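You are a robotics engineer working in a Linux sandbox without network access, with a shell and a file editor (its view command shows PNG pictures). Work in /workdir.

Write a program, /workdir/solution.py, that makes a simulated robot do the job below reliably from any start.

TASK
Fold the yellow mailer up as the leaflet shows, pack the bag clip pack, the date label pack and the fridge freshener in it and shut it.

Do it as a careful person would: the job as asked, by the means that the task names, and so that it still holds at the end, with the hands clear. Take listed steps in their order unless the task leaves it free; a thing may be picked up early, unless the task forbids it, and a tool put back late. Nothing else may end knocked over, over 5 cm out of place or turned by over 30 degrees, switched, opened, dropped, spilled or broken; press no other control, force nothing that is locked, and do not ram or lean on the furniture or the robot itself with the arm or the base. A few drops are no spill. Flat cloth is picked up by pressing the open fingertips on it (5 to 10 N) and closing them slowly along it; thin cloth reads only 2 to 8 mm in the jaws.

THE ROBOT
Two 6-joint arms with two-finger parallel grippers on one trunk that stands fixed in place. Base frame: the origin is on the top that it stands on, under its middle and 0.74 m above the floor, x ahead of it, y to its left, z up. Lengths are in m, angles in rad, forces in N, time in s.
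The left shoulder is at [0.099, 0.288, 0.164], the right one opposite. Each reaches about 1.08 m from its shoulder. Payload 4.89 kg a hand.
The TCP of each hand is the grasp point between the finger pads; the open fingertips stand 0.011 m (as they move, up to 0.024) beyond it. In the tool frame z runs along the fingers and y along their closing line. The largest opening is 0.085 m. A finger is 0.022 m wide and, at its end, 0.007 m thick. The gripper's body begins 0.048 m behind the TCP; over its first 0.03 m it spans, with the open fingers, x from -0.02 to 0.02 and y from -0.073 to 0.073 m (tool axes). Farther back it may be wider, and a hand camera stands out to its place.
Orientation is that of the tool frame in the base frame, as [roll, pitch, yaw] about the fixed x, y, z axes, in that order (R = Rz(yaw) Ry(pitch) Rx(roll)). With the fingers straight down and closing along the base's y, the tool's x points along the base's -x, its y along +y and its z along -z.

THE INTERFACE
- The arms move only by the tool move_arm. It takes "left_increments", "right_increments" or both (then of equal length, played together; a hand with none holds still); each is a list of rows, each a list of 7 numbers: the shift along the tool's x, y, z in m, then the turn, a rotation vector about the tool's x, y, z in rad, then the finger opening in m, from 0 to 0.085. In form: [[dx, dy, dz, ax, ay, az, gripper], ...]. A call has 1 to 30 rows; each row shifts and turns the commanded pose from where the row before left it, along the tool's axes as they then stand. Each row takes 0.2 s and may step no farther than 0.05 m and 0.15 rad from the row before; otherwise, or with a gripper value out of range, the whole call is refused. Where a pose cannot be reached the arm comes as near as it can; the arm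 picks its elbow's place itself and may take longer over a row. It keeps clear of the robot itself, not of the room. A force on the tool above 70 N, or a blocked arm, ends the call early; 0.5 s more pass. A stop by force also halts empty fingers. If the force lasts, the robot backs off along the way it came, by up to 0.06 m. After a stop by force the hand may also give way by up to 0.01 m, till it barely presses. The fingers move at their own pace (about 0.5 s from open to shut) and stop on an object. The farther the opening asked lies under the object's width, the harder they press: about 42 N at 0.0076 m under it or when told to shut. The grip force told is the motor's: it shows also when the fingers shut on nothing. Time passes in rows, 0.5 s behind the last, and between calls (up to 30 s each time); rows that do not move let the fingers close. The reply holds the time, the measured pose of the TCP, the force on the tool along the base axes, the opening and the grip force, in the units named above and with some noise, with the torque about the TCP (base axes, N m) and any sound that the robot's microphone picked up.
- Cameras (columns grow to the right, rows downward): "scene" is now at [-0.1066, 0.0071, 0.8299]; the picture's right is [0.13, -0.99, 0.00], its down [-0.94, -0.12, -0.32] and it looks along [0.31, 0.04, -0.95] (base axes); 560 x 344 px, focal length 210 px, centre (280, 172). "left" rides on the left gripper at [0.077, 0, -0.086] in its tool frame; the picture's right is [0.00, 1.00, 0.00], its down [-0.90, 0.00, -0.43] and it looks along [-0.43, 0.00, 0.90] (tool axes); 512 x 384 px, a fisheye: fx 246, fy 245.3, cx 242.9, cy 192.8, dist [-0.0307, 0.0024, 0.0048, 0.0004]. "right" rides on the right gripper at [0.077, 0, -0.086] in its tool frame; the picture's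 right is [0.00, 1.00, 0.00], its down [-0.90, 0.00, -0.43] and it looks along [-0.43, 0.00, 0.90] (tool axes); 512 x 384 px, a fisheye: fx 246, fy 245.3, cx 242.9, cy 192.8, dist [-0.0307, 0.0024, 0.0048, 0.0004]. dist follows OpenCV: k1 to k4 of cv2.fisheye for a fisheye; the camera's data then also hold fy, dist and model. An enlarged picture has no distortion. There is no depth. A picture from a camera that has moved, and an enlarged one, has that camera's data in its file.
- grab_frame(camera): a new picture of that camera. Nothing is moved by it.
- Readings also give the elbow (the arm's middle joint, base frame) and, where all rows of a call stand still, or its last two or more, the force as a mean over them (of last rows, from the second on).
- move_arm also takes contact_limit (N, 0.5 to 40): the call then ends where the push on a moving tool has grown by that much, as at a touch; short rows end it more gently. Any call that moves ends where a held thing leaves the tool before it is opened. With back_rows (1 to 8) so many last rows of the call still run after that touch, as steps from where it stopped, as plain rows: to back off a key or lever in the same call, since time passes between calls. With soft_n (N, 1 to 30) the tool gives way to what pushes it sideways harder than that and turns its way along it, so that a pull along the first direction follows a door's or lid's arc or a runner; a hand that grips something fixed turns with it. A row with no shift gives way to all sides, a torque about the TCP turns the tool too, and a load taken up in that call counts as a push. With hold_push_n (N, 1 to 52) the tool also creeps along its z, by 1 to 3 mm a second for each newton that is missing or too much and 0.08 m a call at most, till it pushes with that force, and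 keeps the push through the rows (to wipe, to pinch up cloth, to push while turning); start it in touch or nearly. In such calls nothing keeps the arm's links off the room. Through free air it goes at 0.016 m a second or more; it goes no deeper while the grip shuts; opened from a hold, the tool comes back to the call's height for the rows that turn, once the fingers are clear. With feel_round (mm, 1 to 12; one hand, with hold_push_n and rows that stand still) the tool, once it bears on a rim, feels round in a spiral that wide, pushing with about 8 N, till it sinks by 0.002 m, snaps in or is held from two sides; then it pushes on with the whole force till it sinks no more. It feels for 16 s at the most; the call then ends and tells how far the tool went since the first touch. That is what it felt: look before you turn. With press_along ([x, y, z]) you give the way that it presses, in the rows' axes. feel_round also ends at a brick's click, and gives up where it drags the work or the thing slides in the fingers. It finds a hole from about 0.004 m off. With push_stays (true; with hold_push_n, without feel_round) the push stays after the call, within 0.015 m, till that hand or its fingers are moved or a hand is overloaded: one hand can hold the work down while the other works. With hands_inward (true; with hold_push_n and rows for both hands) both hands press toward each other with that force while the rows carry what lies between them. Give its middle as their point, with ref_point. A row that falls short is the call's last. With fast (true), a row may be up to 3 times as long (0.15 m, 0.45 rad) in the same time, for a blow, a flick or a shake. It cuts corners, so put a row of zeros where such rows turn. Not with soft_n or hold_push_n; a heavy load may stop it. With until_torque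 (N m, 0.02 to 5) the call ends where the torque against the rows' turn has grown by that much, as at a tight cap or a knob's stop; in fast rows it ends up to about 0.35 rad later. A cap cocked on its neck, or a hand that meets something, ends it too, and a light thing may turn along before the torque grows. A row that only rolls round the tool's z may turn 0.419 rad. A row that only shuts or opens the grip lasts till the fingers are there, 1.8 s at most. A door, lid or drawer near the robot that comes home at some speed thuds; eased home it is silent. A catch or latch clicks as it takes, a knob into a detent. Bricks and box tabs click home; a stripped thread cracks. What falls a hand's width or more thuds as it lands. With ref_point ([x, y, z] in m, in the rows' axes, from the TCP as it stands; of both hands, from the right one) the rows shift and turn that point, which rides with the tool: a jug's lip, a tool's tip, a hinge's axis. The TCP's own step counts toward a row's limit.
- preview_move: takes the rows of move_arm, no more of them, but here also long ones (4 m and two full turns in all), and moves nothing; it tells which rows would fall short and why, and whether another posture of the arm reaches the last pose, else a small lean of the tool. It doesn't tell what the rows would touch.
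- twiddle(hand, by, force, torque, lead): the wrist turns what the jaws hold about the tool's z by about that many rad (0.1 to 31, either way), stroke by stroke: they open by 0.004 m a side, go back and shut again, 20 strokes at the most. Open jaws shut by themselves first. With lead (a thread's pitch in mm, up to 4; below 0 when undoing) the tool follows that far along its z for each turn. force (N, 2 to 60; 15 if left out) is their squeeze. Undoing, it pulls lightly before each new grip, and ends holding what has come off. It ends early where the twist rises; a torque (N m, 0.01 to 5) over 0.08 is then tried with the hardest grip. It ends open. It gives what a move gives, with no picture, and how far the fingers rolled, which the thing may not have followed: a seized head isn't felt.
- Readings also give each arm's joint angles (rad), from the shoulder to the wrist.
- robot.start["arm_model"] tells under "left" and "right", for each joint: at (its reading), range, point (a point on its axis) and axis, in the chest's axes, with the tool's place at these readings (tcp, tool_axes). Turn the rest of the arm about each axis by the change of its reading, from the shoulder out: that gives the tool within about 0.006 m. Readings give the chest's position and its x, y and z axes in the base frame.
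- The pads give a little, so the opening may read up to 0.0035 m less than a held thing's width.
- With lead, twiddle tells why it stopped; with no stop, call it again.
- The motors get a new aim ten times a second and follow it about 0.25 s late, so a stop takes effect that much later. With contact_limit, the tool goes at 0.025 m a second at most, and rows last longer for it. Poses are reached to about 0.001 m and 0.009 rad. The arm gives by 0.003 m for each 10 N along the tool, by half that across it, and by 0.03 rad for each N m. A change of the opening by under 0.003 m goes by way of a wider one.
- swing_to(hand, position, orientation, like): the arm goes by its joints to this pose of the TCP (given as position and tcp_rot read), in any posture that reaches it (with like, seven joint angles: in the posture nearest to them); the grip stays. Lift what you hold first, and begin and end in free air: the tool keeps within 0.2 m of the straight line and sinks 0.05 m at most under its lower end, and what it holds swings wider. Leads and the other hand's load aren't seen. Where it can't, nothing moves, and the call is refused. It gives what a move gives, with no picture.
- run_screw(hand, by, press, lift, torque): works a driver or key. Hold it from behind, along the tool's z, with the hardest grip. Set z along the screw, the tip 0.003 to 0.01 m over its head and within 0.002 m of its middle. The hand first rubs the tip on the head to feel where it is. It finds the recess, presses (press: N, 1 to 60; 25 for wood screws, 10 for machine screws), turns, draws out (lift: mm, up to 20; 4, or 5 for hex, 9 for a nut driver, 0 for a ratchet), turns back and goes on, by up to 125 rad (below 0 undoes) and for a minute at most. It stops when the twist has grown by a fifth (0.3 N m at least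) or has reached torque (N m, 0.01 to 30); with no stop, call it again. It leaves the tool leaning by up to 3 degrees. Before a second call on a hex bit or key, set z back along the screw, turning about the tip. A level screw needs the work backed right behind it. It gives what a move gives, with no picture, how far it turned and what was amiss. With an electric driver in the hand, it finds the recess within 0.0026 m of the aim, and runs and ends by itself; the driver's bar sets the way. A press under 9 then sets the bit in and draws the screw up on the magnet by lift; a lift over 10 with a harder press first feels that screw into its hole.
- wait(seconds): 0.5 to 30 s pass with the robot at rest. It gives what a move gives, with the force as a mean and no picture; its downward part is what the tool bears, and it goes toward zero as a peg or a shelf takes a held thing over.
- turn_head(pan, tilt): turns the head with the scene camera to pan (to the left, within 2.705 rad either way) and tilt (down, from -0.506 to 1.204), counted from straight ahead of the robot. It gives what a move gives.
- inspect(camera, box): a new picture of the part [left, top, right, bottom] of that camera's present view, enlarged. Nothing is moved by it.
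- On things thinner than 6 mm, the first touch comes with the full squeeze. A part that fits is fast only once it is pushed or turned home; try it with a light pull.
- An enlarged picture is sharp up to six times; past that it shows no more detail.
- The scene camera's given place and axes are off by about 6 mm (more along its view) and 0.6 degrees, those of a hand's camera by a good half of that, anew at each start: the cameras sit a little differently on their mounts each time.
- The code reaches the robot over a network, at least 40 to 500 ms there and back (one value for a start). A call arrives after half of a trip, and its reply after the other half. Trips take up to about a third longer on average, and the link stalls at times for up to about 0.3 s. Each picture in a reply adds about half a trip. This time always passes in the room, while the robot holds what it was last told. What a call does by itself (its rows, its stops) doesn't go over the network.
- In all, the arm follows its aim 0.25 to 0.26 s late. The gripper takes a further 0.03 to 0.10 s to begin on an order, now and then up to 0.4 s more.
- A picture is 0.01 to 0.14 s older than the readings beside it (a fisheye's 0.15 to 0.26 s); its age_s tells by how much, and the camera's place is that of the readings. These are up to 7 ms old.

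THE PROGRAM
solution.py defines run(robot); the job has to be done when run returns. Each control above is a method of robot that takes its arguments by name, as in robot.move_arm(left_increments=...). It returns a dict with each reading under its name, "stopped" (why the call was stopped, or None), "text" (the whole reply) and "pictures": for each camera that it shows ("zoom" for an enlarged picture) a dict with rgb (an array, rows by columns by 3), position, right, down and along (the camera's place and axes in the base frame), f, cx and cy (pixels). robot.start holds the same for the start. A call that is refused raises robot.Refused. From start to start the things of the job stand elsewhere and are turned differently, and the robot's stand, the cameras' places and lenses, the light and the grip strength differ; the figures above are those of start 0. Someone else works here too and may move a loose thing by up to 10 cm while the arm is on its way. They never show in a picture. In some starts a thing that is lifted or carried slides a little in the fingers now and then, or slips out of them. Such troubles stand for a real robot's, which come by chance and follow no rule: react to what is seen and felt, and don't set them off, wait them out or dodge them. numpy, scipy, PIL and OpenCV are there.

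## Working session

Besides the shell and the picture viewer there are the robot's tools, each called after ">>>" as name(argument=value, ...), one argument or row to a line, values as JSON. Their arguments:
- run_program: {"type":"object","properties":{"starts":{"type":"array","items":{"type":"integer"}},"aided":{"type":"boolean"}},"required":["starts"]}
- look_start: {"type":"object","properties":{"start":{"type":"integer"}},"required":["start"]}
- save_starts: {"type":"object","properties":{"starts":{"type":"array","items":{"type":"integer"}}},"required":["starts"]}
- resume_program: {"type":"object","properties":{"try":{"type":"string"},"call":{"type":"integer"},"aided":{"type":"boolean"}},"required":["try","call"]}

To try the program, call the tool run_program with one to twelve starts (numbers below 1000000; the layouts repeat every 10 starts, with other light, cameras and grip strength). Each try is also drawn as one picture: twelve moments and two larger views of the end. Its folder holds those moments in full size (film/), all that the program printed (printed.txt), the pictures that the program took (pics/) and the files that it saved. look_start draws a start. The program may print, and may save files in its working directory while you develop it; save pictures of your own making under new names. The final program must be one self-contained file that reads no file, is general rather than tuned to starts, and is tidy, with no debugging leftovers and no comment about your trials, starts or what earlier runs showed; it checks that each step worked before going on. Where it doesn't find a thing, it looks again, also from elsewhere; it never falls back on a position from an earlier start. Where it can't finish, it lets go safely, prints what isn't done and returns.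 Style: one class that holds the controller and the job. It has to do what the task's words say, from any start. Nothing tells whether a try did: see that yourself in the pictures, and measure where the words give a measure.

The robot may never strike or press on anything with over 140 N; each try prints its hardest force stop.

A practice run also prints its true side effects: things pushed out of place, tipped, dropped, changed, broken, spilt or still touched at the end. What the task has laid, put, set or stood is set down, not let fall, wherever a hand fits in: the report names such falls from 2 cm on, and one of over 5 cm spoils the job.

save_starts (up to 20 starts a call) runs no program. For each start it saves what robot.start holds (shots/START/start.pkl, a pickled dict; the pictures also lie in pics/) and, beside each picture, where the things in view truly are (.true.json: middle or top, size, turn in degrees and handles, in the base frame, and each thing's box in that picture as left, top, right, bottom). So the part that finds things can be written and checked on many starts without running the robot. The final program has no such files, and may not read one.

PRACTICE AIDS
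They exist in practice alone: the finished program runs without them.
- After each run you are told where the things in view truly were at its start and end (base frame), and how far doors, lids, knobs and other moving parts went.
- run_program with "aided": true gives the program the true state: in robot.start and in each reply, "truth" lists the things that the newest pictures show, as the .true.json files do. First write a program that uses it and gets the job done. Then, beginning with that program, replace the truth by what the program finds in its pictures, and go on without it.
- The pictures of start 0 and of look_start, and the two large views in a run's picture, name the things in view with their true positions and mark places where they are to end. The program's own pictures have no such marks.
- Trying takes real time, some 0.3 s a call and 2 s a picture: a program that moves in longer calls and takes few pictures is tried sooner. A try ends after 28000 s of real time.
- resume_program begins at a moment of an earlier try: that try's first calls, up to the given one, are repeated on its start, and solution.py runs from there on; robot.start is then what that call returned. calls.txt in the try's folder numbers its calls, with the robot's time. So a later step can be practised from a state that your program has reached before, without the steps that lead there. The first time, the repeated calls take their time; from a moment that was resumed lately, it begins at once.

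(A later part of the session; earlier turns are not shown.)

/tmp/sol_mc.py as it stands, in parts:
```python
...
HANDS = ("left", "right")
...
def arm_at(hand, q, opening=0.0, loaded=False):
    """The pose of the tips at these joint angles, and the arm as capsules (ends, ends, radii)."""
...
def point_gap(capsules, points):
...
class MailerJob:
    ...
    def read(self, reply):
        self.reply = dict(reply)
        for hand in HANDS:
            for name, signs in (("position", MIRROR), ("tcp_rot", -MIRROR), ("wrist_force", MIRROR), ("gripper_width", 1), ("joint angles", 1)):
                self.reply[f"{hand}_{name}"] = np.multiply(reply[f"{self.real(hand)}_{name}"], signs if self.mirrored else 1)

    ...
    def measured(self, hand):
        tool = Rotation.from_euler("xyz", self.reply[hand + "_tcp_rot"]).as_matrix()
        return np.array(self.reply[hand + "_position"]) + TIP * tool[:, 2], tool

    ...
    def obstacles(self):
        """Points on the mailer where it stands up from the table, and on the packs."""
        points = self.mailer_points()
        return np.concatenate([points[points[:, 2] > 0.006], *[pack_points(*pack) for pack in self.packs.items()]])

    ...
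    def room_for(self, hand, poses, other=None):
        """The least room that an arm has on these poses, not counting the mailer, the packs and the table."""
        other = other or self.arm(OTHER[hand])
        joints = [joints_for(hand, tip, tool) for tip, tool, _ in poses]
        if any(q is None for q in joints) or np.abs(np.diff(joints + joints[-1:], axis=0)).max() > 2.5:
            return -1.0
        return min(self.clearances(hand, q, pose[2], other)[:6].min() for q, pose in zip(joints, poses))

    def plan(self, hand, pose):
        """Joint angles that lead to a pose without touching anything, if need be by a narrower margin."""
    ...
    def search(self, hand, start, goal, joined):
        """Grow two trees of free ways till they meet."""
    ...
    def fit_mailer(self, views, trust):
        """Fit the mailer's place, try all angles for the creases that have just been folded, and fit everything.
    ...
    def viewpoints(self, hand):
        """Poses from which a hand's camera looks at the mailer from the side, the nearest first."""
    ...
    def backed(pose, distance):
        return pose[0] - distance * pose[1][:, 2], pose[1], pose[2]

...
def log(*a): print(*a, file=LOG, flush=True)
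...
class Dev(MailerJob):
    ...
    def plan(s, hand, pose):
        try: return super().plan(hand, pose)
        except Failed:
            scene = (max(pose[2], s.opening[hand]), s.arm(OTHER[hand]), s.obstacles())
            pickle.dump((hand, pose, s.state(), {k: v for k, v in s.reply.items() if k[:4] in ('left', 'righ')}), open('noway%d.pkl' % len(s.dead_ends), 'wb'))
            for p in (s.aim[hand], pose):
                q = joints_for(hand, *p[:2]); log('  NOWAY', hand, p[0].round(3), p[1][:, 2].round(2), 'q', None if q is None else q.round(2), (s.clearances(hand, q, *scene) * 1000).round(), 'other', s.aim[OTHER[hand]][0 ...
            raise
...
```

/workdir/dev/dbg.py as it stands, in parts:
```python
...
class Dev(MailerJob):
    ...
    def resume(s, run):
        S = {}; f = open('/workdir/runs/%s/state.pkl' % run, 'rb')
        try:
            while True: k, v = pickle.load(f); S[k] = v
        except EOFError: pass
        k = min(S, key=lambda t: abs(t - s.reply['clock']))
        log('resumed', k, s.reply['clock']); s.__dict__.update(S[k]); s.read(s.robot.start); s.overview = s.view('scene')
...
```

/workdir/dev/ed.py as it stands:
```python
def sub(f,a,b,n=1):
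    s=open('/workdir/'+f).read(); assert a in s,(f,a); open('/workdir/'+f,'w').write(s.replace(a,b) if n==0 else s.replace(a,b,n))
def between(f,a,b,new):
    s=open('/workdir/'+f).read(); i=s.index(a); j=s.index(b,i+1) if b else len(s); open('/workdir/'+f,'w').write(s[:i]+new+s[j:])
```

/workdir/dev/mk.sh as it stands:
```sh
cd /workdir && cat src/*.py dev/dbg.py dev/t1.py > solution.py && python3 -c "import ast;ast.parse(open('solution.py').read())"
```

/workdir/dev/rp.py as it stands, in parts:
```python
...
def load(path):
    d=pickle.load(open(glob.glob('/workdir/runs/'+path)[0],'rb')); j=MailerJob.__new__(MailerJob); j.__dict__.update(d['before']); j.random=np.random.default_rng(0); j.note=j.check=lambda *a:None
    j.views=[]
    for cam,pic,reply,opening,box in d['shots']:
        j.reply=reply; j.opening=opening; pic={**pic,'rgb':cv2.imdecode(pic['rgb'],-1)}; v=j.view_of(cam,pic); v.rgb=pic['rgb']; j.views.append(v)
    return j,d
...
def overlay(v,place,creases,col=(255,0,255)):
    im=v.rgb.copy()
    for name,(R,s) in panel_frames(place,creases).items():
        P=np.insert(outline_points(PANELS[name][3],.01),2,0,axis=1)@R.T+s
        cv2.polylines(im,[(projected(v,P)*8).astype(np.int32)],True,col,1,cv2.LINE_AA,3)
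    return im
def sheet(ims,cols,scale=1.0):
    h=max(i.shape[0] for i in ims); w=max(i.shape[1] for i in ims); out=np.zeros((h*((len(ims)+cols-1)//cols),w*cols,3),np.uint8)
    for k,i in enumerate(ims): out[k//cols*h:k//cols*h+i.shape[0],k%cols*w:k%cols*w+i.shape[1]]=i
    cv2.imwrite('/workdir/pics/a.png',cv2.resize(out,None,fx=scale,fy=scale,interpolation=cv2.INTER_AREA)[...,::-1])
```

```bash
cd /workdir && cat src/30_fold.py src/40_sides.py
```

```text
    # ---- Holding the mailer down ----

    def on_top(self, point, tool, opening=0.0):
        """The tips resting on a level face, round this point of the mailer."""
        rise = PAD[0] * abs(tool[2, 0]) + (PAD[1] + opening / 2) * abs(tool[2, 1])
        return self.at(point + rise * UP + (opening > 0) * tips_short(opening) * tool[:, 2], tool, opening)

    def press(self, hand, pose, newtons=26):
        """From just above it, press the tips on a spot."""
        tip, tool, opening = pose
        depth = min(newtons, 26) / STIFFNESS
        self.go(hand, *[(tip + height * UP, tool, opening) for height in (0.012, 0.004, 0.0, -0.5 * depth, -depth)])
        self.bear_down(hand, newtons)

    def bear_down(self, hand, newtons):
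        for _ in range(4):
            missing = newtons - self.force(hand)[2]
            if missing < 0.15 * newtons:
                return
            self.go(hand, self.shifted(hand, -UP * min(0.005, 1.1 * missing / STIFFNESS)))
        if self.force(hand)[2] < 0.5 * newtons:
            raise Failed(f"the {self.real(hand)} hand finds nothing to press on")

    def release(self, hand, rise=0.03):
        """Lift the tips off; open ones have been spread by the push and so are told to open a little."""
        opening = self.opening[hand] and min(0.085, self.reply[hand + "_gripper_width"] + 0.005)
        tip, tool = self.measured(hand)
        self.move({hand: [(tip + 0.002 * UP, tool, opening)]})
        self.go(hand, self.shifted(hand, rise * UP))

    def best_path(self, hand, options, other):
        """Of several ways to do a step, given in the mailer's axes, the one with the most room."""
        paths = [[self.at(*pose) for pose in path] for path in options]
        return max(paths, key=lambda path: self.room_for(hand, path[::3] + path[-1:], self.arm(OTHER[hand], other)))

    def hold_and_approach(self, holder, hold, start, newtons=26):
        """Hold the mailer with one hand, with the other one ready to begin."""
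        if self.force(holder)[2] > 10 and np.linalg.norm((self.measured(holder)[0] - hold[0])[:2]) < 0.012:
            self.travel(OTHER[holder], start)
            return self.bear_down(holder, newtons)
        for hand in HANDS:
            if self.force(hand)[2] > 5:
                self.release(hand)
        self.approach({holder: (hold[0] + 0.03 * UP, *hold[1:]), OTHER[holder]: start})
        self.confirm()
        self.press(holder, hold, newtons)

    def follow(self, hand, path, **options):
        self.go(hand, *[self.at(*pose) for pose in path], **options)

    def draw_back(self):
        """Let go of the card and take the hands up, the one last that holds it down."""
        for hand in sorted(HANDS, key=lambda hand: self.force(hand)[2] > 5):
            if self.carried == hand:
                self.put_back(hand)
            if self.opening[hand] < 0.02 and self.reply[hand + "_gripper_width"] > 0.0015:
                self.move({hand: [self.shifted(hand, 0, 0.045)]})
            if self.force(hand)[2] > 5:
                self.release(hand)
            if self.aim[hand][0][2] < 0.16:
                rise = max(0.04, 0.13 - self.aim[hand][0][2])
                pose = self.backed(self.shifted(hand, 0), rise)
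                if joints_for(hand, *pose[:2]) is None or self.wall_gap(self.arm(hand, pose)) < 0.01:
                    pose = self.shifted(hand, rise * UP)
                self.move({hand: [pose]}, step=0.015)

    def lean_on(self, hand, out, newtons, most):
        """Creep inward till the fingers push with this force; an edge has to be met within most."""
        tip, tool = self.aim[hand]
        for _ in range(4):
            self.go(hand, *[self.shifted(hand, 0)] * 9, hold_push_n=newtons, press_along=tool.T @ -out)
            if (tip - self.aim[hand][0]) @ out > most:
                break
            if self.force(hand) @ out > newtons - 2.5:
                return
        raise Failed("the fingers missed the edge of the card")

    def meet_edge(self, hand, pose, out, low):
        """Come up to a panel's edge: by feel where it lies low; one that stands higher gives way and cannot be felt."""
        if low:
            self.lean_on(hand, out, 5, 0.028)
        else:
            self.go(hand, pose)

    def scoop(self, hand, hold, hinge, out, length, top, cameras):
        """Take a flat panel's edge up by the friction of a pad, so that it stays a little off the table."""
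        frame = turn(UP, self.place[2])
        angles, outward = np.linspace(0.06 / length, top, int(top * length / 0.9) + 2), frame @ out
        ways = [[pad_on_edge(hinge, out, angle, length, leaning(out, 6, camera)) for angle in angles] for camera in cameras]
        tip, tool, opening = self.best_path(hand, ways, hold)[0]
        self.hold_and_approach(OTHER[hand], hold, (tip + 0.005 * outward + 0.035 * UP, tool, opening), 32)
        self.go(hand, *[(tip + 0.005 * outward + height * UP, tool, opening) for height in (0.012, 0.004, 0.001, -0.001)])
        for _ in range(4):
            if not 1.5 < self.force(hand)[2] < 5 and self.measured(hand)[0][2] > tip[2] - 0.005:
                self.go(hand, self.shifted(hand, UP * (self.force(hand)[2] - 3.5) / 2500))
        self.lean_on(hand, outward, 12, 0.016)
        off = self.aim[hand][0] - tip
        for low, high in zip(angles, angles[1:]):
            shares = np.linspace(0, 1, 11)[1:] ** 1.5 if low == angles[0] else np.array([0.12, 0.3, 0.55, 0.8, 1.0])
            poses = [self.at(*pad_on_edge(hinge, out, angle, length, frame.T @ tool)) for angle in low + shares * (high - low)]
            self.go(hand, *[(at + off, tool, opening) for at, _, _ in poses])
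            if self.force(hand) @ outward < 1.8:
                break
            radial = np.cos(np.radians(high)) * outward + np.sin(np.radians(high)) * UP
            off = off + 0.00015 * (self.force(hand) @ radial - 11) * outward
        self.go(hand, self.shifted(hand, 0.008 * outward), self.shifted(hand, 0.025 * outward + 0.02 * UP))

    def free_edge(self, panel, point, hinge, out):
        """Angle and distance from a crease to the underside of a free edge, as the card now stands."""
        rotation, shift = panel_frames((0, 0, 0), self.creases)[panel]
        chord = rotation @ point + shift - hinge - CARD / 2 * UP
        return np.degrees(np.arctan2(chord[2], chord @ out)), np.hypot(chord[2], chord @ out)

    def edge_height(self, panel, point):
        return outer_face(self.creases, panel, *point[:2])[0][2]

    def under_edge(self, hinge, out, angle, length, tool):
        """How far the tips can reach past an edge and still clear the table."""
        room = on_edge(hinge, out, angle, length, tool)[2] - PAD[0] * abs(tool[2, 0]) - 0.002
        if room < 0.003:
            raise Failed("the card lies too flat for a finger to get under it")
        return min(0.022, room / -tool[2, 2])

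    # ---- Front and back walls ----

    def work_line(self):
        """Where across the blank the left hand fits in between the mast and its own base."""
        return max(0.026, self.place[1] - 0.123)

    def hold_floor(self):
        return self.on_top(np.array([self.work_line() + 0.004, 0.034, CARD]), leaning(unit(X + Y), 25, unit(X + Y)))

    def scoop_end(self, end):
        """Lift the edge of the front wall (end -1) or of the tuck flap (end 1) off the table."""
        length, top = (WALL, 48) if end < 0 else (FLAP_END - LID, 39)
        self.loose = ("front",) if end < 0 else ("lid", "flap")
        self.scoop("left", self.hold_floor(), np.array([self.work_line(), -HALF_Y if end < 0 else LID, 0]), end * Y, length, top, (X, -X))
        self.creases.update({"front": 20} if end < 0 else {"lid": 8})
        self.locate()

    def hold_side(self):
        return self.on_top(np.array([0.205, 0, CARD]), leaning(X, 12, X), 0.062)

    def overhangs(self):
        return self.at(FLAP_END * Y, np.eye(3))[0][0] > self.table[1] + 0.04

    def raise_back(self):
        """Swing back wall, lid and flap up by the flap's edge, without sliding on it, so that the lid stays straight."""
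        hinge, outward = np.array([0.055, HALF_Y, 0]), turn(UP, self.place[2]) @ Y
        start, length = self.free_edge("flap", FLAP_END * Y, hinge, Y)
        behind = self.walls[1] - self.at(FLAP_END * Y, np.eye(3))[0][0]
        leans = [np.interp(behind, (0.07, 0.13), ends) for ends in ((-3, 8), (22, 31), (35, 35))]

        def tool(angle):
            return leaning(Y, 40 if self.overhangs() else np.interp(angle, (28, 66, 90), leans), -Y)

        overlap = 0.025 if self.overhangs() else self.under_edge(hinge, Y, start, length, tool(start))
        first = self.at(on_edge(hinge, Y, start, length, tool(start), overlap), tool(start))
        self.hold_and_approach("right", self.hold_side(), self.backed((first[0] + 0.01 * outward, *first[1:]), 0.05))
        self.loose = ("back", "lid", "flap")
        self.go("left", *[self.backed((first[0] + 0.01 * outward, *first[1:]), back) for back in (0.008, 0)])
        self.meet_edge("left", first, outward, start < 15 and not self.overhangs())
        off = self.aim["left"][0] - first[0]
        poses = [self.at(on_edge(hinge, Y, angle, length + np.interp(angle - start, (0, 8, 40), (0, -0.0015, 0.002)), tool(angle), overlap), tool(angle))
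                 for angle in start + (58 - start) * np.linspace(0, 1, 26)[1:] ** 1.3]
        self.go("left", *[(tip + off, *rest) for tip, *rest in poses])
        self.check("rising", "left")
        radius = length - overlap + 0.003
        self.follow("left", [(on_panel(hinge, Y, angle, radius + 0.00006 * (angle - 60), tool(angle)), tool(angle)) for angle in range(64, 137, 6)])
        self.check("up", "left")
        self.follow("left", [(on_panel(hinge, Y, angle, radius, tool(angle)), tool(angle)) for angle in range(124, 75, -12)] +
                    [(on_panel(hinge, Y, 74, length + 0.035, tool(76)), tool(76))])
        self.creases["back"] = 62
        self.locate()
        self.expect(self.creases["back"] > 40, "the back wall has not come up")

    def fold_back(self):
        hinge, start = np.array([0.08, HALF_Y, 0]), self.creases["back"]
        angles = [start - 10, *np.linspace(start, 124, 8), *np.linspace(128, OVERFOLD["back"], 9), OVERFOLD["back"]]
        tools = [leaning(Y, np.interp(angle, (70, 140), (46, 30)), Y) for angle in angles]
        poses = [self.at(on_wall(hinge, Y, angle, tool), tool) for angle, tool in zip(angles, tools)]
        self.hold_and_approach("right", self.hold_side(), self.backed(poses[0], 0.05), 34)
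        self.loose = ("back", "lid", "flap")
        self.go("left", *poses, step=0.02)
        self.check("over", "left")
        self.go("left", *poses[-4::-2], poses[0], self.backed(poses[0], 0.05), step=0.025)
        self.creases.update({"back": 76, ("back ear", 1): -6, ("back ear", -1): -6})
        self.locate()
        self.expect(self.creases["back"] > 62, "the back wall does not stay up")

    def fold_front(self):
        hinge, tool = np.array([self.work_line(), -HALF_Y, 0]), leaning(-Y, 28, -Y)
        start = self.creases["front"]
        overlap = min(0.014, self.under_edge(hinge, -Y, start, WALL, tool))
        first = on_edge(hinge, -Y, start, WALL, tool, overlap) - 0.012 * Y
        self.hold_and_approach("right", self.hold_floor(), self.at(first + 0.04 * UP, tool), 30)
        self.loose = ("front",)
        self.creases.update({"front": 82, ("front ear", 1): -19, ("front ear", -1): -19})
        rising = [(on_edge(hinge, -Y, angle, WALL - 0.002, tool, overlap), tool) for angle in np.arange(start, 60, 8)]
        angles = (*range(65, 125, 10), *np.linspace(126, OVERFOLD["front"], 11), OVERFOLD["front"])
        over = [(on_wall(hinge, -Y, angle, tool), tool) for angle in angles]
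        self.follow("left", [(first, tool)] + rising + over, step=0.012)
        self.check("over", "left")
        self.follow("left", over[-4::-2] + over[:1] + [(over[0][0] + 0.06 * UP, tool)], step=0.02)
        self.locate()
        self.expect(self.creases["front"] > 70, "the front wall does not stay up")

    def front_wall(self):
        self.bring_to(FOR_WALLS)
        if self.creases["front"] < 14:
            self.scoop_end(-1)
        if self.creases["front"] < 78:
            self.fold_front()

    def back_wall(self):
        self.bring_to(FOR_WALLS)
        if self.creases["back"] < 40:
            if not self.overhangs() and self.edge_height("flap", FLAP_END * Y) < 0.012:
                self.scoop_end(1)
            self.raise_back()
        self.fold_back()

    # ---- Moving the box by one of its walls ----

    def box_room(self, hand, grip, route):
        """The room that an arm has while it leads the box along a route with this grip."""
        here, rooms = self.place, []
        for self.place in route:
            pose = self.at(*grip)
            room = self.room_for(hand, [pose], self.arm(OTHER[hand], self.rest_poses(OTHER[hand])[0]))
            if room > -1:
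                room = min(room, point_gap(tuple(part[:9] for part in self.arm(hand, pose)), self.obstacles()))
            rooms.append(room)
        self.place = here
        return min(rooms)

    def squeeze(self, hand, thickness):
        """Shut the fingers, all in one go so that they press with their whole force, on a wall this thick."""
        self.go(hand, self.shifted(hand, 0, 0.0))
        if not -0.0022 < self.reply[hand + "_gripper_width"] - thickness < 0.002:
            raise Failed("the fingers missed the wall")

    def pinch_front(self, hand, grip, look=False):
        """Take the front wall between the fingers from above, which stands it upright."""
        tip, tool, _ = self.at(grip[0] - 0.012 * Y, grip[1])
        self.travel(hand, (tip + 0.055 * UP, tool, 0.05))
        if look:
            self.confirm()
        self.go(hand, *[(tip + height * UP, tool, 0.05) for height in (0.04, 0.025, 0.01, 0)], self.at(*grip, 0.035))
        self.squeeze(hand, CARD)
        self.creases["front"] = 82

    def lead(self, hand, grip, goal):
        """Slide the box, held by a wall, to another place."""
        poses = []
        for self.place in route_between(self.place, goal):
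            poses.append(self.at(*grip[:2]))
        self.go(hand, *poses, poses[-1])

    def unpinch(self, hand):
        self.go(hand, self.shifted(hand, 0, 0.035))
        self.go(hand, self.shifted(hand, 0.065 * UP), step=0.025)

    def shift_box(self, goal):
        route = route_between(self.place, goal)
        grips = [(hand, (np.array([x, -HALF_Y, 0.045]), axes(-UP, camera)))
                 for hand in HANDS for x in (0.05, -0.05, 0.072, -0.072) for camera in (X, -X)]
        rooms = [self.box_room(*each, route[[0, len(route) // 2, -1]]) for each in grips]
        hand, grip = grips[np.argmax([room if abs(grip[0][0]) < 0.06 else min(room, 0.004) for room, (_, grip) in zip(rooms, grips)])]
        self.draw_back()
        self.make_way(hand)
        self.pinch_front(hand, grip, look=True)
        self.lead(hand, grip, goal)
        self.unpinch(hand)

    def bring_to(self, goal, slack=0.012):
        """Get the mailer to a place, by whatever part of it can be held by now."""
        self.place[2] = goal[2] + (self.place[2] - goal[2] + 180) % 360 - 180
        if np.abs((self.place - goal) / (slack, slack, 400 * slack)).max() < 1:
            return
        if self.creases["front"] > 55:
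            self.shift_box(goal)
        else:
            self.draw_back()
            return self.slide_blank()
        self.locate()

    # ---- Ears and side walls ----

    def side_hold(self, side):
        """For the first side the other hand presses the floor down; for the second, the first side."""
        return self.on_top(np.array([-0.055, 0, CARD]), leaning(-Y, 4, -Y), 0.05) if side > 0 else self.hold_rim(1, 11)

    def fold_ear(self, side, end):
        hand, wall = HANDS[side > 0], "back" if end > 0 else "front"
        path = [self.at(*pose) for pose in ear_path(side, end, self.creases[wall], 156)]
        self.hold_and_approach(OTHER[hand], self.side_hold(side), self.backed(path[0], 0.04))
        self.loose = (ear := (wall + " ear", side),)
        self.go(hand, *path, path[-1], step=0.014)
        self.check("ear", hand)
        self.go(hand, *path[-3:12:-2], path[12], self.backed(path[12], 0.09), step=0.02)
        self.creases[ear] = 80
        self.locate()
        self.expect(self.creases[ear] > 74, "an ear does not stay in")

    def scoop_side(self, side):
        self.loose = (("outer", side), ("inner", side))
        self.scoop(HANDS[side > 0], self.side_hold(side), np.array([side * 0.18, 0, 0]), side * X, SIDE_END - 0.18, 50, (-Y,))
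        self.creases["inner", side] = 15
        self.locate()

    def raise_side(self, side):
        """Stand the inner wall up, pinch it, and lift the outer wall by it."""
        hand, out, hinge = HANDS[side > 0], side * X, np.array([side * 0.18, 0, 0])
        start, length = self.free_edge(("inner", side), SIDE_END * out, hinge, out)
        tool, outward = leaning(out, 10, -Y), turn(UP, self.place[2]) @ out
        overlap = min(0.016, self.under_edge(hinge, out, start, length, tool))
        first = self.at(*pad_on_edge(hinge, out, start, length, tool, 0.06, overlap))
        self.hold_and_approach(OTHER[hand], self.side_hold(side), self.backed((first[0] + 0.008 * outward, *first[1:]), 0.04))
        self.loose = (("outer", side), ("inner", side))
        self.go(hand, *[self.backed((first[0] + 0.008 * outward, *first[1:]), back) for back in (0.008, 0)])
        self.meet_edge(hand, first, outward, start < 20)
        off = self.aim[hand][0] - first[0]
        poses = [self.at(*pad_on_edge(hinge, out, angle, length, tool, 0.06, np.interp(angle, (45, 80), (overlap, 0.03))))
                 for angle in start + (80 - start) * np.linspace(0, 1, 20)[1:] ** 1.3]

        def pinched(angle, lean, opening=0.0):
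            a, tool = np.radians(angle), leaning(out, lean, -Y)
            crease = HALF_X * out + (WALL_TOP - HALF_X + 0.003) * (np.cos(a) * out + np.sin(a) * UP) + CARD / 2 * UP
            return self.at(crease - 0.043 * tool[:, 2], tool, opening)

        self.go(hand, *[(tip + off, *rest) for tip, *rest in poses], pinched(0, 10, 0.04), pinched(0, 10, 0.03))
        self.check("standing", hand)
        self.squeeze(hand, CARD)
        self.go(hand, *[pinched(angle, np.interp(angle, (0, 75), (10, -12))) for angle in range(5, 76, 5)], step=0.012)
        self.check("up", hand)
        self.go(hand, pinched(60, 0), pinched(45, 10))
        self.go(hand, self.shifted(hand, 0, 0.06))
        self.go(hand, self.backed(self.shifted(hand, 0.015 * outward), 0.05))
        self.creases.update({("outer", side): 36, ("inner", side): 29})
        self.locate()
        self.expect(self.creases["outer", side] > 22, "a side wall has not come up")

    def roll_side(self, side):
        """Stand a side wall up and roll its inner wall over till it nearly meets the ears."""
        hand, start = HANDS[side > 0], self.creases["outer", side]
        path = [self.at(*pose) for pose in (reroll_path(side, start - 8) if self.creases["inner", side] > 48 else roll_path(side, start - 10))]
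        self.hold_and_approach(OTHER[hand], self.side_hold(side), self.backed(path[0], 0.05))
        self.loose = (("outer", side), ("inner", side))
        self.go(hand, *path[:-5], step=0.012)
        self.go(hand, *path[-5:], path[-1], step=0.006)
        self.check("rolled", hand)
        self.creases.update({("outer", side): 88, ("top", side): 16, ("inner", side): 108, ("front ear", side): 90, ("back ear", side): 90})

    def hold_back_wall(self, other=None):
        """From the left, pinch the back wall and its open ear, which stands the wall upright. other: where the right hand waits."""
        tip, tool = np.array([-0.091, HALF_Y, 0.028]), leaning(-X, 55, -X)
        wide = self.at(tip + 0.014 * Y, tool, 0.065)
        if other:
            self.approach({"left": self.backed(wide, 0.085), "right": other})
            self.confirm()
        else:
            self.travel("left", self.backed(wide, 0.085))
        self.go("left", wide, self.at(tip, tool, 0.04), step=0.02)
        self.squeeze("left", CARD)
        self.creases["back"] = 88

    @staticmethod
    def side_grip(side, lean, height):
        return np.array([side * 0.0995, 0, height]), turn(X, lean) @ axes(-UP, -Y)

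    def press_home(self, hand):
        """Press till both tabs have clicked and sit firmly. Where friction holds the wall up, easing off lets it settle."""
        clicks = self.clicks
        for _ in range(3):
            for _ in range(9):
                if self.force(hand)[2] > (24 if self.clicks >= clicks + 2 else 43):
                    break
                self.go(hand, *[self.shifted(hand, -0.0035 * UP)] * 2)
            home = self.clicks >= clicks + 2
            self.check("pressed", hand)
            for _ in range(3):
                if self.force(hand)[2] > 12:
                    self.go(hand, *[self.shifted(hand, 0.0035 * UP)] * 2)
            if home:
                return True
        return self.clicks > clicks

    def lock_side(self, side):
        """Pinch the rolled wall flat, then slide down it till the palm presses its top and the tabs click home."""
        hand = HANDS[side > 0]
        tip, tool = self.side_grip(side, 18, 0.036)
        self.go(hand, self.at(tip - side * 0.0135 * X + 0.006 * UP, tool, 0.042), self.at(tip - side * 0.0065 * X, tool, 0.036), step=0.006)
        for lean in (18, 10, 24):
            self.go(hand, self.shifted(hand, 0, 0.0))
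            self.go(hand, self.at(tip, tool))
            self.expect(0.006 < self.reply[hand + "_gripper_width"] < 0.02, "a side wall is not rolled in between the fingers")
            self.check("shut", hand)
            self.go(hand, self.at(tip, tool, 0.014))
            self.go(hand, self.at(*self.side_grip(side, lean, 0.016), 0.014), step=0.006)
            self.go(hand, self.shifted(hand, 0, DOUBLE_WALL - 0.001))
            home = self.press_home(hand)
            self.go(hand, self.shifted(hand, 0.003 * UP), self.shifted(hand, 0.006 * UP, 0.016))
            self.go(hand, self.at(tip, tool, 0.016), step=0.008)
            if home:
                break
        self.go(hand, self.shifted(hand, 0, 0.045))
        self.go(hand, self.backed(self.shifted(hand, 0), 0.07), step=0.025)
        self.draw_back()
        self.creases.update({("outer", side): 90, ("top", side): 79, ("inner", side): 101, "front": 83, "back": 83})
        self.loose = (("outer", side),)
        self.locate()
        if self.creases["outer", side] < 82:
            self.creases.update({("top", side): 42, ("inner", side): 72})
            raise Failed("the tabs of a side wall did not click home")
        self.creases["outer", side] = 90
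        self.locked.append(side)

    def bend_lid_back(self):
        """With the back wall held, bend the lid back a little, out of the way of the hands."""
        self.bring_to(FOR_RIGHT, 0.02)
        hinge, tool = np.array([0.02, HALF_Y, WALL]), leaning(-Y, 30, -Y)
        start = min(52, 150 - self.creases["back"] - self.creases["lid"])
        path = [self.at(on_panel(hinge, -Y, angle, 0.085, tool), tool) for angle in np.linspace(start, 131, 8)]
        self.hold_back_wall(self.backed(path[0], 0.06))
        self.loose = ("lid", "flap")
        self.go("right", *path, path[-1], step=0.02)
        self.check("lid back", "right")
        self.go("right", *path[-2:1:-1])
        self.draw_back()
        self.creases.update(back=83, lid=-15)
        self.locate()
        self.expect(self.creases["back"] + self.creases["lid"] < 78, "the lid does not stay back")

    def side_wall(self, side):
        """Ears in, outer wall up, inner wall rolled in till its tabs click."""
        self.bring_to(FOR_RIGHT if side > 0 else FOR_LEFT)
        for end, ear in ((1, "back ear"), (-1, "front ear")):
            if self.creases[ear, side] < 74:
                self.fold_ear(side, end)
        if self.creases["outer", side] < 22:
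            if self.edge_height(("inner", side), SIDE_END * side * X) < 0.012:
                self.scoop_side(side)
            self.raise_side(side)
        self.roll_side(side)
        if side > 0:
            # The wall's top only clears the ears while front and back wall stand upright; later the first side sees to that.
            self.release("left", 0.1)
            self.pinch_front("left", (np.array([-0.04, -HALF_Y, 0.045]), axes(-UP, -X)))
            self.unpinch("left")
            self.hold_back_wall()
        self.lock_side(side)
```

```bash
cd /workdir && grep -n -A32 "MARK 5" runs/087_start79/log.txt | cut -c1-220; grep -n -A60 "MARK 5" runs/086_start72/log.txt | grep -v "travel\|draw_back" | cut -c1-220; grep -l "not seen well" runs/08*/log.txt
```

```text
303:#### MARK 5 bend_lid_back () clock 545.5
304-551.4 travel l [-161   71   77] e [0.1 0.6 0.5] F [ 0  0 -1] w64.8  
305-557.9 travel r [ 20 -35 188] e [0.  1.4 0.5] F [ 0 -1  0] w0.0  
306-  LOOK 38 confirm clock 557.9 pics 3 cpu 1 share 0.57
307-560.8 hold_back_wall l [-91  57  28] e [-0.1  0.1 -0.1] F [0 0 0] w40.1  
308-562.0 squeeze l [-91  56  28] e [ 0.2 -0.4 -0.1] F [0 1 1] w3.4/30N  
309-564.7 bend_lid_back r [ 20 101 134] e [-0.1 -1.2  0.2] F [-1 -2  2] w0.0  
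310-566.3 bend_lid_back r [ 20  22 150] e [-0.2 -1.  -0.8] F [-1  0  0] w0.0  
311-567.3 draw_back l [-91  56  28] e [-0.  -0.1 -0. ] F [-1  1  0] w44.9  
312-569.3 draw_back l [-175   57   86] e [0.4 0.9 0.1] F [0 0 0] w44.9  
313-570.4 draw_back r [ 20   2 184] e [-0.   0.4 -0.2] F [-1  0  0] w0.0  
314-579.4 travel l [-42  41 241] e [ 0.1 -1.9  0.9] F [0 0 1] w70.2  
315-584.3 travel l [  0  60 239] e [ 0.1  0.5 -0.6] F [0 0 0] w70.2  
316-  LOOK 39 locate clock 584.3 pics 5 cpu 10 share 0.40 lid~0.8 flap~1.5
317-  SEEN [  0.281    0.1522 -94.9673] front=83 back=83 lid=-15 flap=2 Rout=90 Rtop=81 Rinn=101 Rfe=85 Rbe=90 Lfe=-19 Lwin=-2
318-  note RETRY the mailer is not seen well enough ['bend_lid_back', 'locate', 'record', 'locate', 'expect']
319-590.1 travel l [  0  60 240] e [ 0.1 -0.3 -0.1] F [0 1 0] w70.2  
320-  LOOK 40 locate clock 590.1 pics 4 cpu 4 share 0.71 back~0.3 lid~0.5 flap~0.4 Rwin~0.4 Lbe~0.5 Lwin~0.5
321-  SEEN [  0.2814   0.1314 -97.7279] front=84 back=88 lid=-10 flap=-1 Rout=90 Rtop=81 Rinn=101 Rfe=85 Rbe=90 Lfe=-18
322-594.0 travel r [ 20 -37 187] e [ 0.3 -0.  -0.2] F [0 1 0] w0.0  
323-601.5 travel l [-161   70   76] e [-0.1 -0.2 -0.6] F [1 0 0] w64.8  
324-  LOOK 41 confirm clock 601.5 pics 3 cpu 1 share 0.63
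325-604.7 hold_back_wall l [-90  56  28] e [ 1.3 -0.2  0.1] F [0 0 0] w40.2  
326-605.9 squeeze l [-90  56  28] e [-0.1  0.1 -0.1] F [ 1 -1  0] w3.3/30N  
327-608.6 bend_lid_back r [ 20 101 135] e [-0.4 -0.5  1.1] F [0 0 2] w0.0  
328-610.2 bend_lid_back r [ 19  23 151] e [-0.5 -0.1  0.9] F [1 0 0] w0.0  
329-611.4 draw_back l [-90  56  28] e [0.1 0.  0. ] F [-1  0  0] w44.8  
330-613.4 draw_back l [-174   56   87] e [-0.4  0.5  0.4] F [0 0 0] w44.8  
331-614.6 draw_back r [ 20   3 185] e [ 0.  -0.2 -0.9] F [0 1 0] w0.0  
332-620.4 travel l [-43  43 240] e [-0.9  0.5  0.4] F [0 0 0] w69.9  
333-  LOOK 42 locate clock 620.4 pics 4 cpu 3 share 0.65 lid~0.7 flap~0.4
334-  SEEN [  0.2829   0.1223 -96.6924] front=84 back=91 lid=-19 flap=5 Rout=90 Rtop=81 Rinn=101 Rfe=85 Rbe=90 Rwin=4 Lfe=-19
335-#### MARK 6 side_wall (-1,) clock 620.4
343:#### MARK 5 bend_lid_back () clock 660.0
346-  LOOK 44 confirm clock 665.0 pics 3 cpu 1 share 0.63
347-669.2 hold_back_wall l [-91  56  28] e [ 0.1 -0.4  0.3] F [ 0 -1  0] w40.1  
348-670.5 squeeze l [-91  56  28] e [-0.   0.  -0.1] F [0 1 0] w3.2/33N  
349-673.5 bend_lid_back r [ 21 101 135] e [ 0.6 -0.6  1.1] F [ 0 -2  1] w0.0 H[ 1  2 -1] 
350-675.2 bend_lid_back r [ 21  23 150] e [ 1.1 -0.3 -0.1] F [0 1 0] w0.0  
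357-  LOOK 45 locate clock 699.1 pics 6 cpu 12 share 0.21 lid~1.5 flap~3.4
358-  SEEN [  0.28     0.1554 -94.1151] front=83 back=83 lid=-15 flap=3 Rout=90 Rtop=84 Rinn=102 Rfe=84 Rbe=90 Rwin=-2 Lfe=-17 Lwin=-2
359-  note RETRY the mailer is not seen well enough ['bend_lid_back', 'locate', 'record', 'locate', 'expect']
366-  LOOK 46 locate clock 736.5 pics 9 cpu 24 share 0.43 back~3.9 lid~20.0 flap~20.0 Rwin~20.0 Lbe~20.0 Lwin~20.0
367-  SEEN [  0.2504   0.0855 -93.4441] front=84 back=127 lid=111 flap=55 Rout=89 Rtop=83 Rinn=102 Rfe=84 Rbe=90 Rwin=122 Lbe=128 Lwin=88
370-  LOOK 47 confirm clock 754.2 pics 3 cpu 1 share 0.43
371-758.0 pinch_front l [ 51 -56  45] e [ 0.5  0.1 -0.3] F [1 0 2] w34.6  
372-759.1 squeeze l [ 50 -56  45] e [ 0.4  0.1 -0.3] F [0 0 0] w2.7/33N  
373-761.2 lead l [ 51 -57  45] e [ 0.6 -0.9  0.2] F [0 0 0] w2.7/33N  
374-762.2 unpinch l [ 50 -57  45] e [-0.1  0.  -0.1] F [0 0 0] w34.8  
375-763.5 unpinch l [ 50 -57 109] e [-0.4  0.7 -1.1] F [ 0 -1 -1] w34.8  
379-  LOOK 48 locate clock 778.2 pics 6 cpu 6 share 0.42
380-  SEEN [  0.275   0.145 -90.   ] front=82 back=127 lid=111 flap=55 Rout=89 Rtop=83 Rinn=102 Rfe=84 Rbe=90 Rwin=122 Lbe=128 Lwin=88
381-  note RETRY the mailer is not seen well enough ['bend_lid_back', 'bring_to', 'locate', 'record', 'locate', 'expect']
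388-  LOOK 49 locate clock 821.4 pics 9 cpu 28 share 0.36 back~2.3 lid~4.5 flap~20.0 Rwin~20.0 Lbe~2.5 Lwin~6.2
389-  SEEN [  0.275   0.145 -90.   ] front=82 back=127 lid=111 flap=55 Rout=89 Rtop=83 Rinn=102 Rfe=84 Rbe=90 Rwin=122 Lbe=128 Lwin=88
390-  note RETRY the mailer is not seen well enough ['locate', 'record', 'locate', 'expect']
395-  LOOK 50 locate clock 849.1 pics 5 cpu 9 share 0.84 back~0.3 lid~0.5 flap~0.4 Rwin~0.4 Lbe~0.5 Lwin~0.4
396-  SEEN [  0.2043   0.1318 -82.9355] front=90 back=85 lid=-15 Rout=90 Rtop=83 Rinn=102 Rfe=84 Rbe=90 Lfe=-20 Lbe=-3 Lwin=-1
398-  LOOK 51 confirm clock 862.7 pics 3 cpu 1 share 0.55
399-  note RETRY the mailer has been moved ['bend_lid_back', 'bring_to', 'shift_box', 'pinch_front', 'confirm', 'record', 'confirm', 'expect']
401-  LOOK 52 locate clock 865.8 pics 3 cpu 1 share 0.61
402-  SEEN [  0.1967   0.1378 -91.0228] front=90 back=89 lid=-22 flap=6 Rout=89 Rtop=83 Rinn=102 Rfe=84 Rbe=90 Lfe=-17 Lbe=-3 Lwin=-1
runs/080_start45/log.txt
runs/086_start72/log.txt
runs/087_start79/log.txt
```

```bash
cd /workdir && cat > /tmp/q2.py <<'E'
exec(open('/workdir/dev/rp.py').read())
ims=[]
for n in ('087_start79/looks/039*','086_start72/looks/045*'):
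    j,d=load(n); print(j.place)
    ims+= [overlay(v,j.place,j.creases) for v in j.views[:6]]+[np.zeros((10,10,3),np.uint8)]*(6-len(j.views))
sheet([cv2.resize(i,(512,384)) for i in ims],3,0.9)
E
python3 /tmp/q2.py; for r in runs/08[2467]*; do grep -A14 "MARK 5" $r/log.txt | grep SEEN | head -1 | cut -c1-50 | tr '\n' ' '; grep -B40 "MARK 5" $r/log.txt | grep SEEN | tail -1 | cut -c1-42 | tr '\n' ' '; echo $r; done
```

```text
[  0.281   0.152 -94.967]
[  0.28    0.155 -94.115]
  SEEN [  0.2819   0.1481 -92.8187] front=84 back=   SEEN [  0.2788   0.1554 -94.752 ] front= runs/082_start50
  SEEN [  0.2824   0.1435 -93.026 ] front=84 back=   SEEN [  0.2811   0.1505 -94.1866] front= runs/082_start51
  SEEN [  0.2781   0.143  -93.9696] front=84 back=   SEEN [  0.2765   0.1514 -95.9525] front= runs/082_start52
  SEEN [  0.2857   0.1491 -93.905 ] front= runs/082_start53
  SEEN [  0.2794   0.1484 -93.7352] front=84 back=   SEEN [  0.2772   0.1559 -95.0972] front= runs/082_start54
  SEEN [  0.2872   0.142  -93.2255] front=82 back=   SEEN [  0.2834   0.1506 -95.0474] front= runs/082_start55
  SEEN [  0.282    0.1444 -93.7177] front=83 back=   SEEN [  0.2784   0.1512 -95.9625] front= runs/082_start56
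  SEEN [  0.2857   0.1397 -92.9655] front=83 back=   SEEN [  0.2815   0.1503 -95.3003] front= runs/082_start57
  SEEN [  0.2831   0.1435 -93.5516] front=83 back=   SEEN [  0.279    0.1505 -95.0652] front= runs/082_start58
runs/082_start59
  SEEN [  0.2777   0.1464 -94.514 ] front=86 back=   SEEN [  0.2766   0.155  -95.887 ] front= runs/084_start60
  SEEN [  0.287    0.1382 -92.1704] front=84 back=   SEEN [  0.2835   0.148  -94.1942] front= runs/084_start61
  SEEN [  0.282    0.142  -93.1073] front=85 back=   SEEN [  0.2803   0.15   -94.3282] front= runs/084_start62
  SEEN [  0.2752   0.1464 -92.6428] front=84 back=   SEEN [  0.2742   0.1566 -94.4022] front= runs/084_start63
  SEEN [  0.2711   0.124  -92.4748] front=84 back=   SEEN [  0.2737   0.1386 -94.926 ] front= runs/084_start64
  SEEN [  0.2852   0.1395 -94.5847] front=83 back=   SEEN [  0.2839   0.1473 -95.6883] front= runs/084_start65
  SEEN [  0.2832   0.1442 -94.8728] front=83 back=   SEEN [  0.2803   0.1501 -96.2418] front= runs/084_start66
  SEEN [  0.2817   0.1413 -94.544 ] front=82 back=   SEEN [  0.2789   0.1504 -96.4237] front= runs/084_start67
runs/084_start68
  SEEN [  0.2805   0.1492 -93.3083] front=84 back=   SEEN [  0.2786   0.156  -94.9394] front= runs/084_start69
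  SEEN [  0.2821   0.1438 -93.0206] front=84 back=   SEEN [  0.2777   0.1524 -95.3412] front= runs/086_start70
  SEEN [  0.2794   0.154  -95.2158] front= runs/086_start71
  SEEN [  0.28     0.1554 -94.1151] front= runs/086_start72
  SEEN [  0.2813   0.1488 -93.6733] front=84 back=   SEEN [  0.2781   0.1546 -95.0838] front= runs/086_start73
  SEEN [  0.2802   0.1485 -93.0443] front=84 back=   SEEN [  0.278    0.157  -94.2119] front= runs/086_start74
  SEEN [  0.2816   0.1435 -94.8642] front=83 back=   SEEN [  0.2806   0.1513 -95.864 ] front= runs/086_start75
  SEEN [  0.281    0.1429 -94.9116] front=82 back=   SEEN [  0.2792   0.1499 -95.981 ] front= runs/086_start76
  SEEN [  0.2805   0.1455 -94.4323] front=83 back=   SEEN [  0.2789   0.1531 -95.7607] front= runs/086_start77
  SEEN [  0.2879   0.142  -93.0298] front=82 back=   SEEN [  0.2826   0.1502 -94.9199] front= runs/086_start78
runs/086_start79
  SEEN [  0.281    0.1522 -94.9673] front=83 back=   SEEN [  0.281    0.1522 -94.9673] front= runs/087_start79
```

View /workdir/pics/a.png

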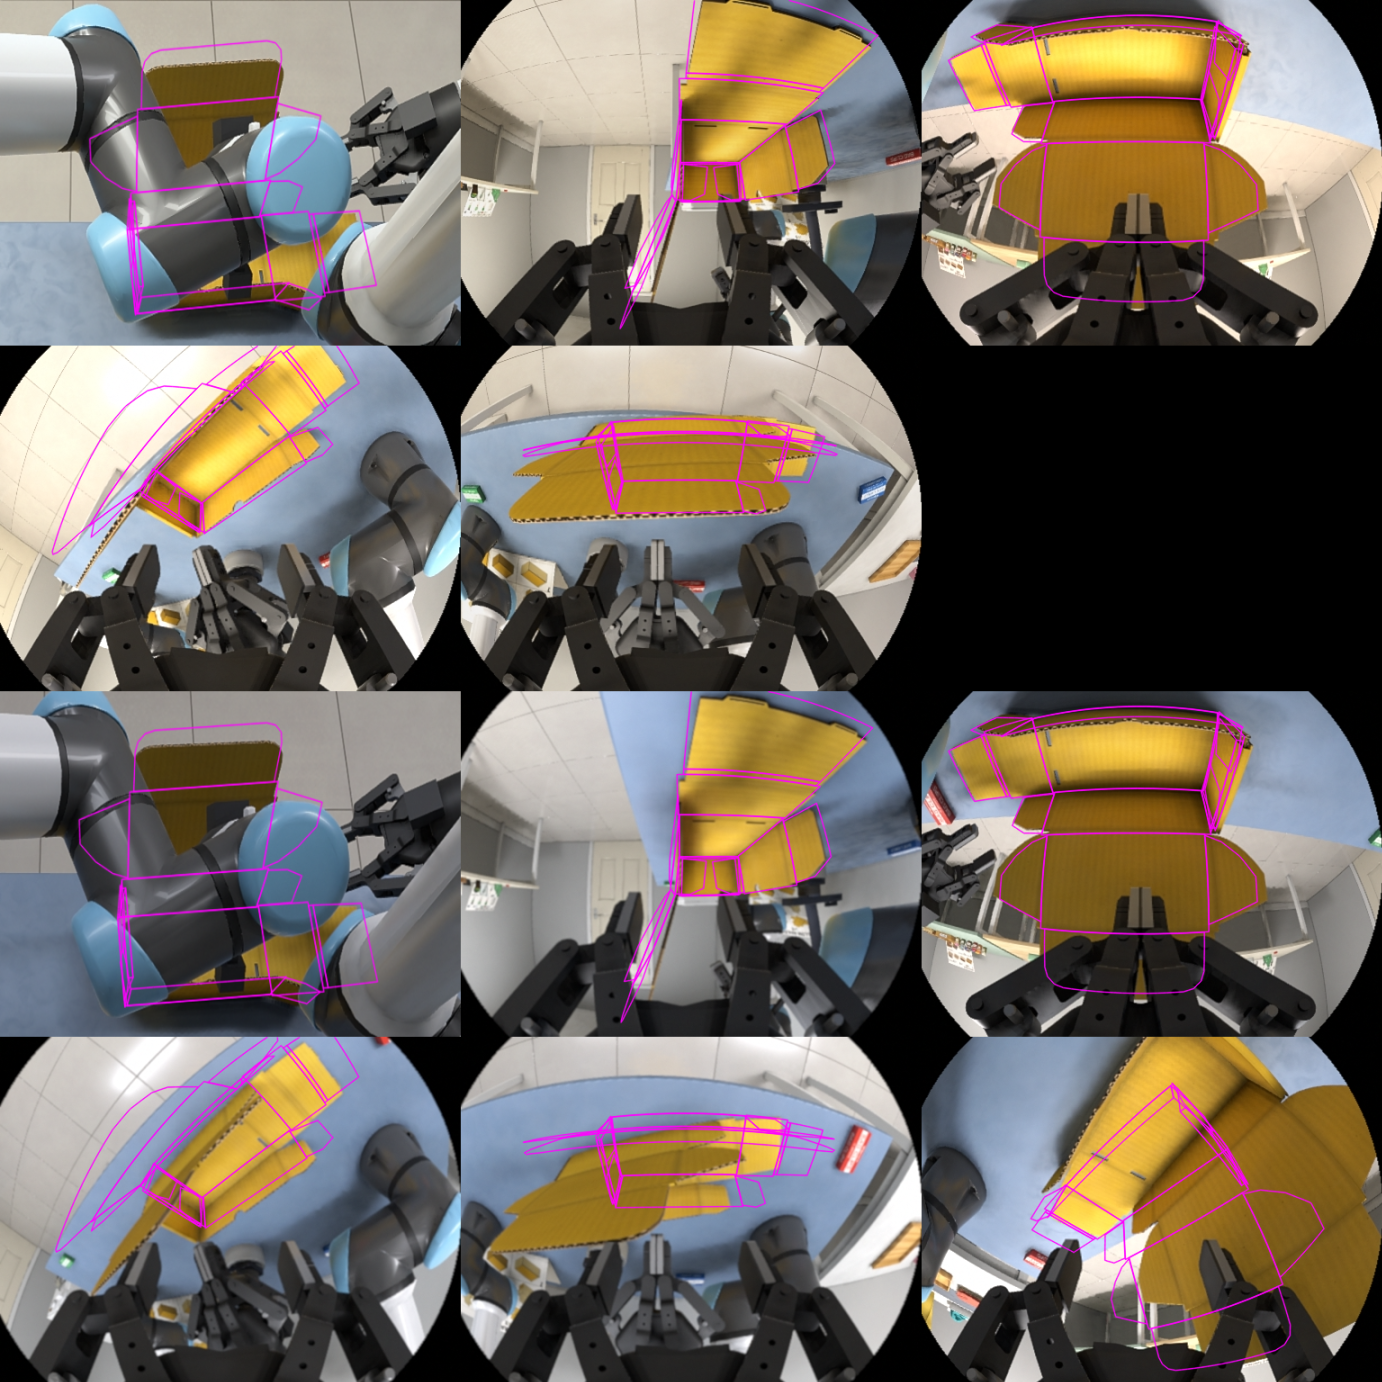

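```bash
cd /workdir && for r in runs/08[2467]*; do grep -A24 "MARK 5" $r/log.txt | grep -B1 "MARK 6" | grep -o "back=[0-9]* lid=[-0-9]*" | tr '\n' ';'; done; echo; cat > /tmp/q3.py <<'E'
exec(open('/workdir/dev/rp.py').read())
import glob,re
for run in ('087_start79','086_start72','086_start75','086_start76','086_start70','086_start73'):
    L=open('/workdir/runs/%s/log.txt'%run).read(); k=int(re.search(r'MARK 5.*?LOOK (\d+) locate',L,re.S)[1])
    j,d=load('%s/looks/%03d*'%(run,k)); j.reply=d['shots'][0][2]; j.opening=d['before']['opening']; j.aim={h:j.measured(h) for h in HANDS}
    f=j.fit_mailer(j.views[:3],0.07); print(run,'first three: share %.2f'%f.share,f.place,{k:round(f.creases[k]) for k in ('back','lid','flap')},{k:round(f.spread[k],1) for k in j.loose})
    real=copy.copy(j); real.creases=f.creases; P=real.obstacles()
    a0=j.aim['left']
    for back in (0,0.05):
        j.aim['left']=j.backed((*a0,0.045),back)[:2]
        out=[]
        for pose in j.viewpoints('left')[:2]:
            try: way=j.plan('left',pose)
            except NoWay: out.append(None); break
            dense=np.concatenate([np.linspace(a,b,40) for a,b in zip(way,way[1:])])
            out.append(round(min(point_gap(arm_at('left',q,0.07)[2],P) for q in dense),3)); j.aim['left']=pose[:2]
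        print('  back',back,out,'room',round(j.room_for('left',[j.backed((*a0,0.045),back)]),3))
E
python3 /tmp/q3.py
```

```text
back=88 lid=-12;back=90 lid=-16;back=88 lid=-12;back=89 lid=-14;back=87 lid=-13;back=91 lid=-16;back=91 lid=-16;back=91 lid=-17;back=89 lid=-13;back=89 lid=-13;back=89 lid=-14;back=90 lid=-16;back=90 lid=-14;back=91 lid=-17;back=90 lid=-15;back=90 lid=-15;back=90 lid=-14;back=85 lid=-7;back=89 lid=-14;back=90 lid=-15;back=88 lid=-13;back=91 lid=-16;back=91 lid=-17;back=91 lid=-15;back=91 lid=-16;
087_start79 first three: share 0.52 [  0.284   0.145 -93.581] {'back': 90, 'lid': -14, 'flap': -2} {'lid': np.float64(1.1), 'flap': np.float64(2.2)}
  back 0 [np.float64(-0.011), np.float64(0.017)] room 0.04
  back 0.05 [np.float64(0.013), np.float64(0.017)] room 0.045
086_start72 first three: share 0.58 [  0.283   0.148 -92.545] {'back': 90, 'lid': -17, 'flap': 4} {'lid': np.float64(1.0), 'flap': np.float64(1.9)}
  back 0 [np.float64(0.005), np.float64(0.018)] room 0.036
  back 0.05 [np.float64(-0.008), np.float64(0.018)] room 0.041
086_start75 first three: share 0.77 [  0.282   0.143 -94.864] {'back': 91, 'lid': -16, 'flap': 3} {'lid': np.float64(0.9), 'flap': np.float64(1.4)}
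  back 0 [np.float64(-0.005), np.float64(0.013)] room 0.037
  back 0.05 [np.float64(0.008), np.float64(0.013)] room 0.041
086_start76 first three: share 0.77 [  0.281   0.143 -94.912] {'back': 91, 'lid': -17, 'flap': 3} {'lid': np.float64(0.9), 'flap': np.float64(1.6)}
  back 0 [np.float64(-0.002), np.float64(0.016)] room 0.036
  back 0.05 [np.float64(0.005), np.float64(0.016)] room 0.041
086_start70 first three: share 0.47 [  0.283   0.143 -92.957] {'back': 85, 'lid': -7, 'flap': 0} {'lid': np.float64(1.2), 'flap': np.float64(2.3)}
  back 0 [np.float64(0.004), np.float64(0.019)] room 0.036
  back 0.05 [np.float64(0.003), np.float64(0.019)] room 0.042
086_start73 first three: share 0.55 [  0.281   0.149 -93.673] {'back': 90, 'lid': -15, 'flap': 3} {'lid': np.float64(1.1), 'flap': np.float64(1.9)}
  back 0 [np.float64(0.005), np.float64(0.017)] room 0.035
  back 0.05 [np.float64(0.003), np.float64(0.017)] room 0.04
```

```bash
cd /workdir && sed -i "s/^    a0=j.aim\['left'\]/    a0=j.aim['left']; j.creases['back']=90/; s/for back in (0,0.05)/for back in (0,0.04,0.07)/; s/f=j.fit_mailer(j.views\[:3\],0.07)/j.creases['back']=90; f=j.fit_mailer(j.views[:3],0.07)/" /tmp/q3.py && python3 /tmp/q3.py | sed 's/np.float64//g'
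```

```text
087_start79 first three: share 0.53 [  0.283   0.145 -93.605] {'back': 91, 'lid': -15, 'flap': -2} {'lid': (1.1), 'flap': (2.3)}
  back 0 [(0.013), (0.071)] room 0.04
  back 0.04 [(0.015), (0.071)] room 0.043
  back 0.07 [(0.014), (0.071)] room 0.046
086_start72 first three: share 0.59 [  0.283   0.148 -92.658] {'back': 91, 'lid': -16, 'flap': 1} {'lid': (0.9), 'flap': (1.8)}
  back 0 [(0.011), (0.071)] room 0.036
  back 0.04 [(0.039), (0.071)] room 0.04
  back 0.07 [(0.014), (0.071)] room 0.044
086_start75 first three: share 0.77 [  0.282   0.143 -94.862] {'back': 91, 'lid': -16, 'flap': 3} {'lid': (0.9), 'flap': (1.4)}
  back 0 [(0.017), (0.068)] room 0.037
  back 0.04 [(0.014), (0.068)] room 0.04
  back 0.07 [(0.014), (0.068)] room 0.044
086_start76 first three: share 0.77 [  0.281   0.143 -94.914] {'back': 91, 'lid': -17, 'flap': 2} {'lid': (0.9), 'flap': (1.6)}
  back 0 [(0.015), (0.07)] room 0.036
  back 0.04 [(0.013), (0.07)] room 0.04
  back 0.07 [(0.014), (0.07)] room 0.044
086_start70 first three: share 0.50 [  0.283   0.143 -92.857] {'back': 89, 'lid': -15, 'flap': 1} {'lid': (1.3), 'flap': (2.3)}
  back 0 [(0.012), (0.072)] room 0.036
  back 0.04 [(0.013), (0.072)] room 0.04
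  back 0.07 [(0.014), (0.072)] room 0.045
086_start73 first three: share 0.57 [  0.281   0.148 -93.725] {'back': 91, 'lid': -16, 'flap': 2} {'lid': (1.0), 'flap': (1.8)}
  back 0 [(0.014), (0.07)] room 0.035
  back 0.04 [(0.02), (0.07)] room 0.039
  back 0.07 [(0.013), (0.07)] room 0.044
```

```bash
cd /workdir && cat > dev/e1.py <<'E'
from ed import *
sub('src/40_sides.py','self.creases.update(back=83, lid=-15)','self.creases.update(back=90, lid=-15)')
E
(cd dev && python3 e1.py); cat > dev/t1.py <<'E'


GUARD, CHECKS, UNTIL = False, True, 1
def main(j):
    j.resume('086_start79'); j.run(); log("END", j.reply["clock"])
E
sh dev/mk.sh; grep -n "UNTIL" dev/dbg.py
```

```text
153:        if Dev.called > UNTIL: raise SystemExit
```

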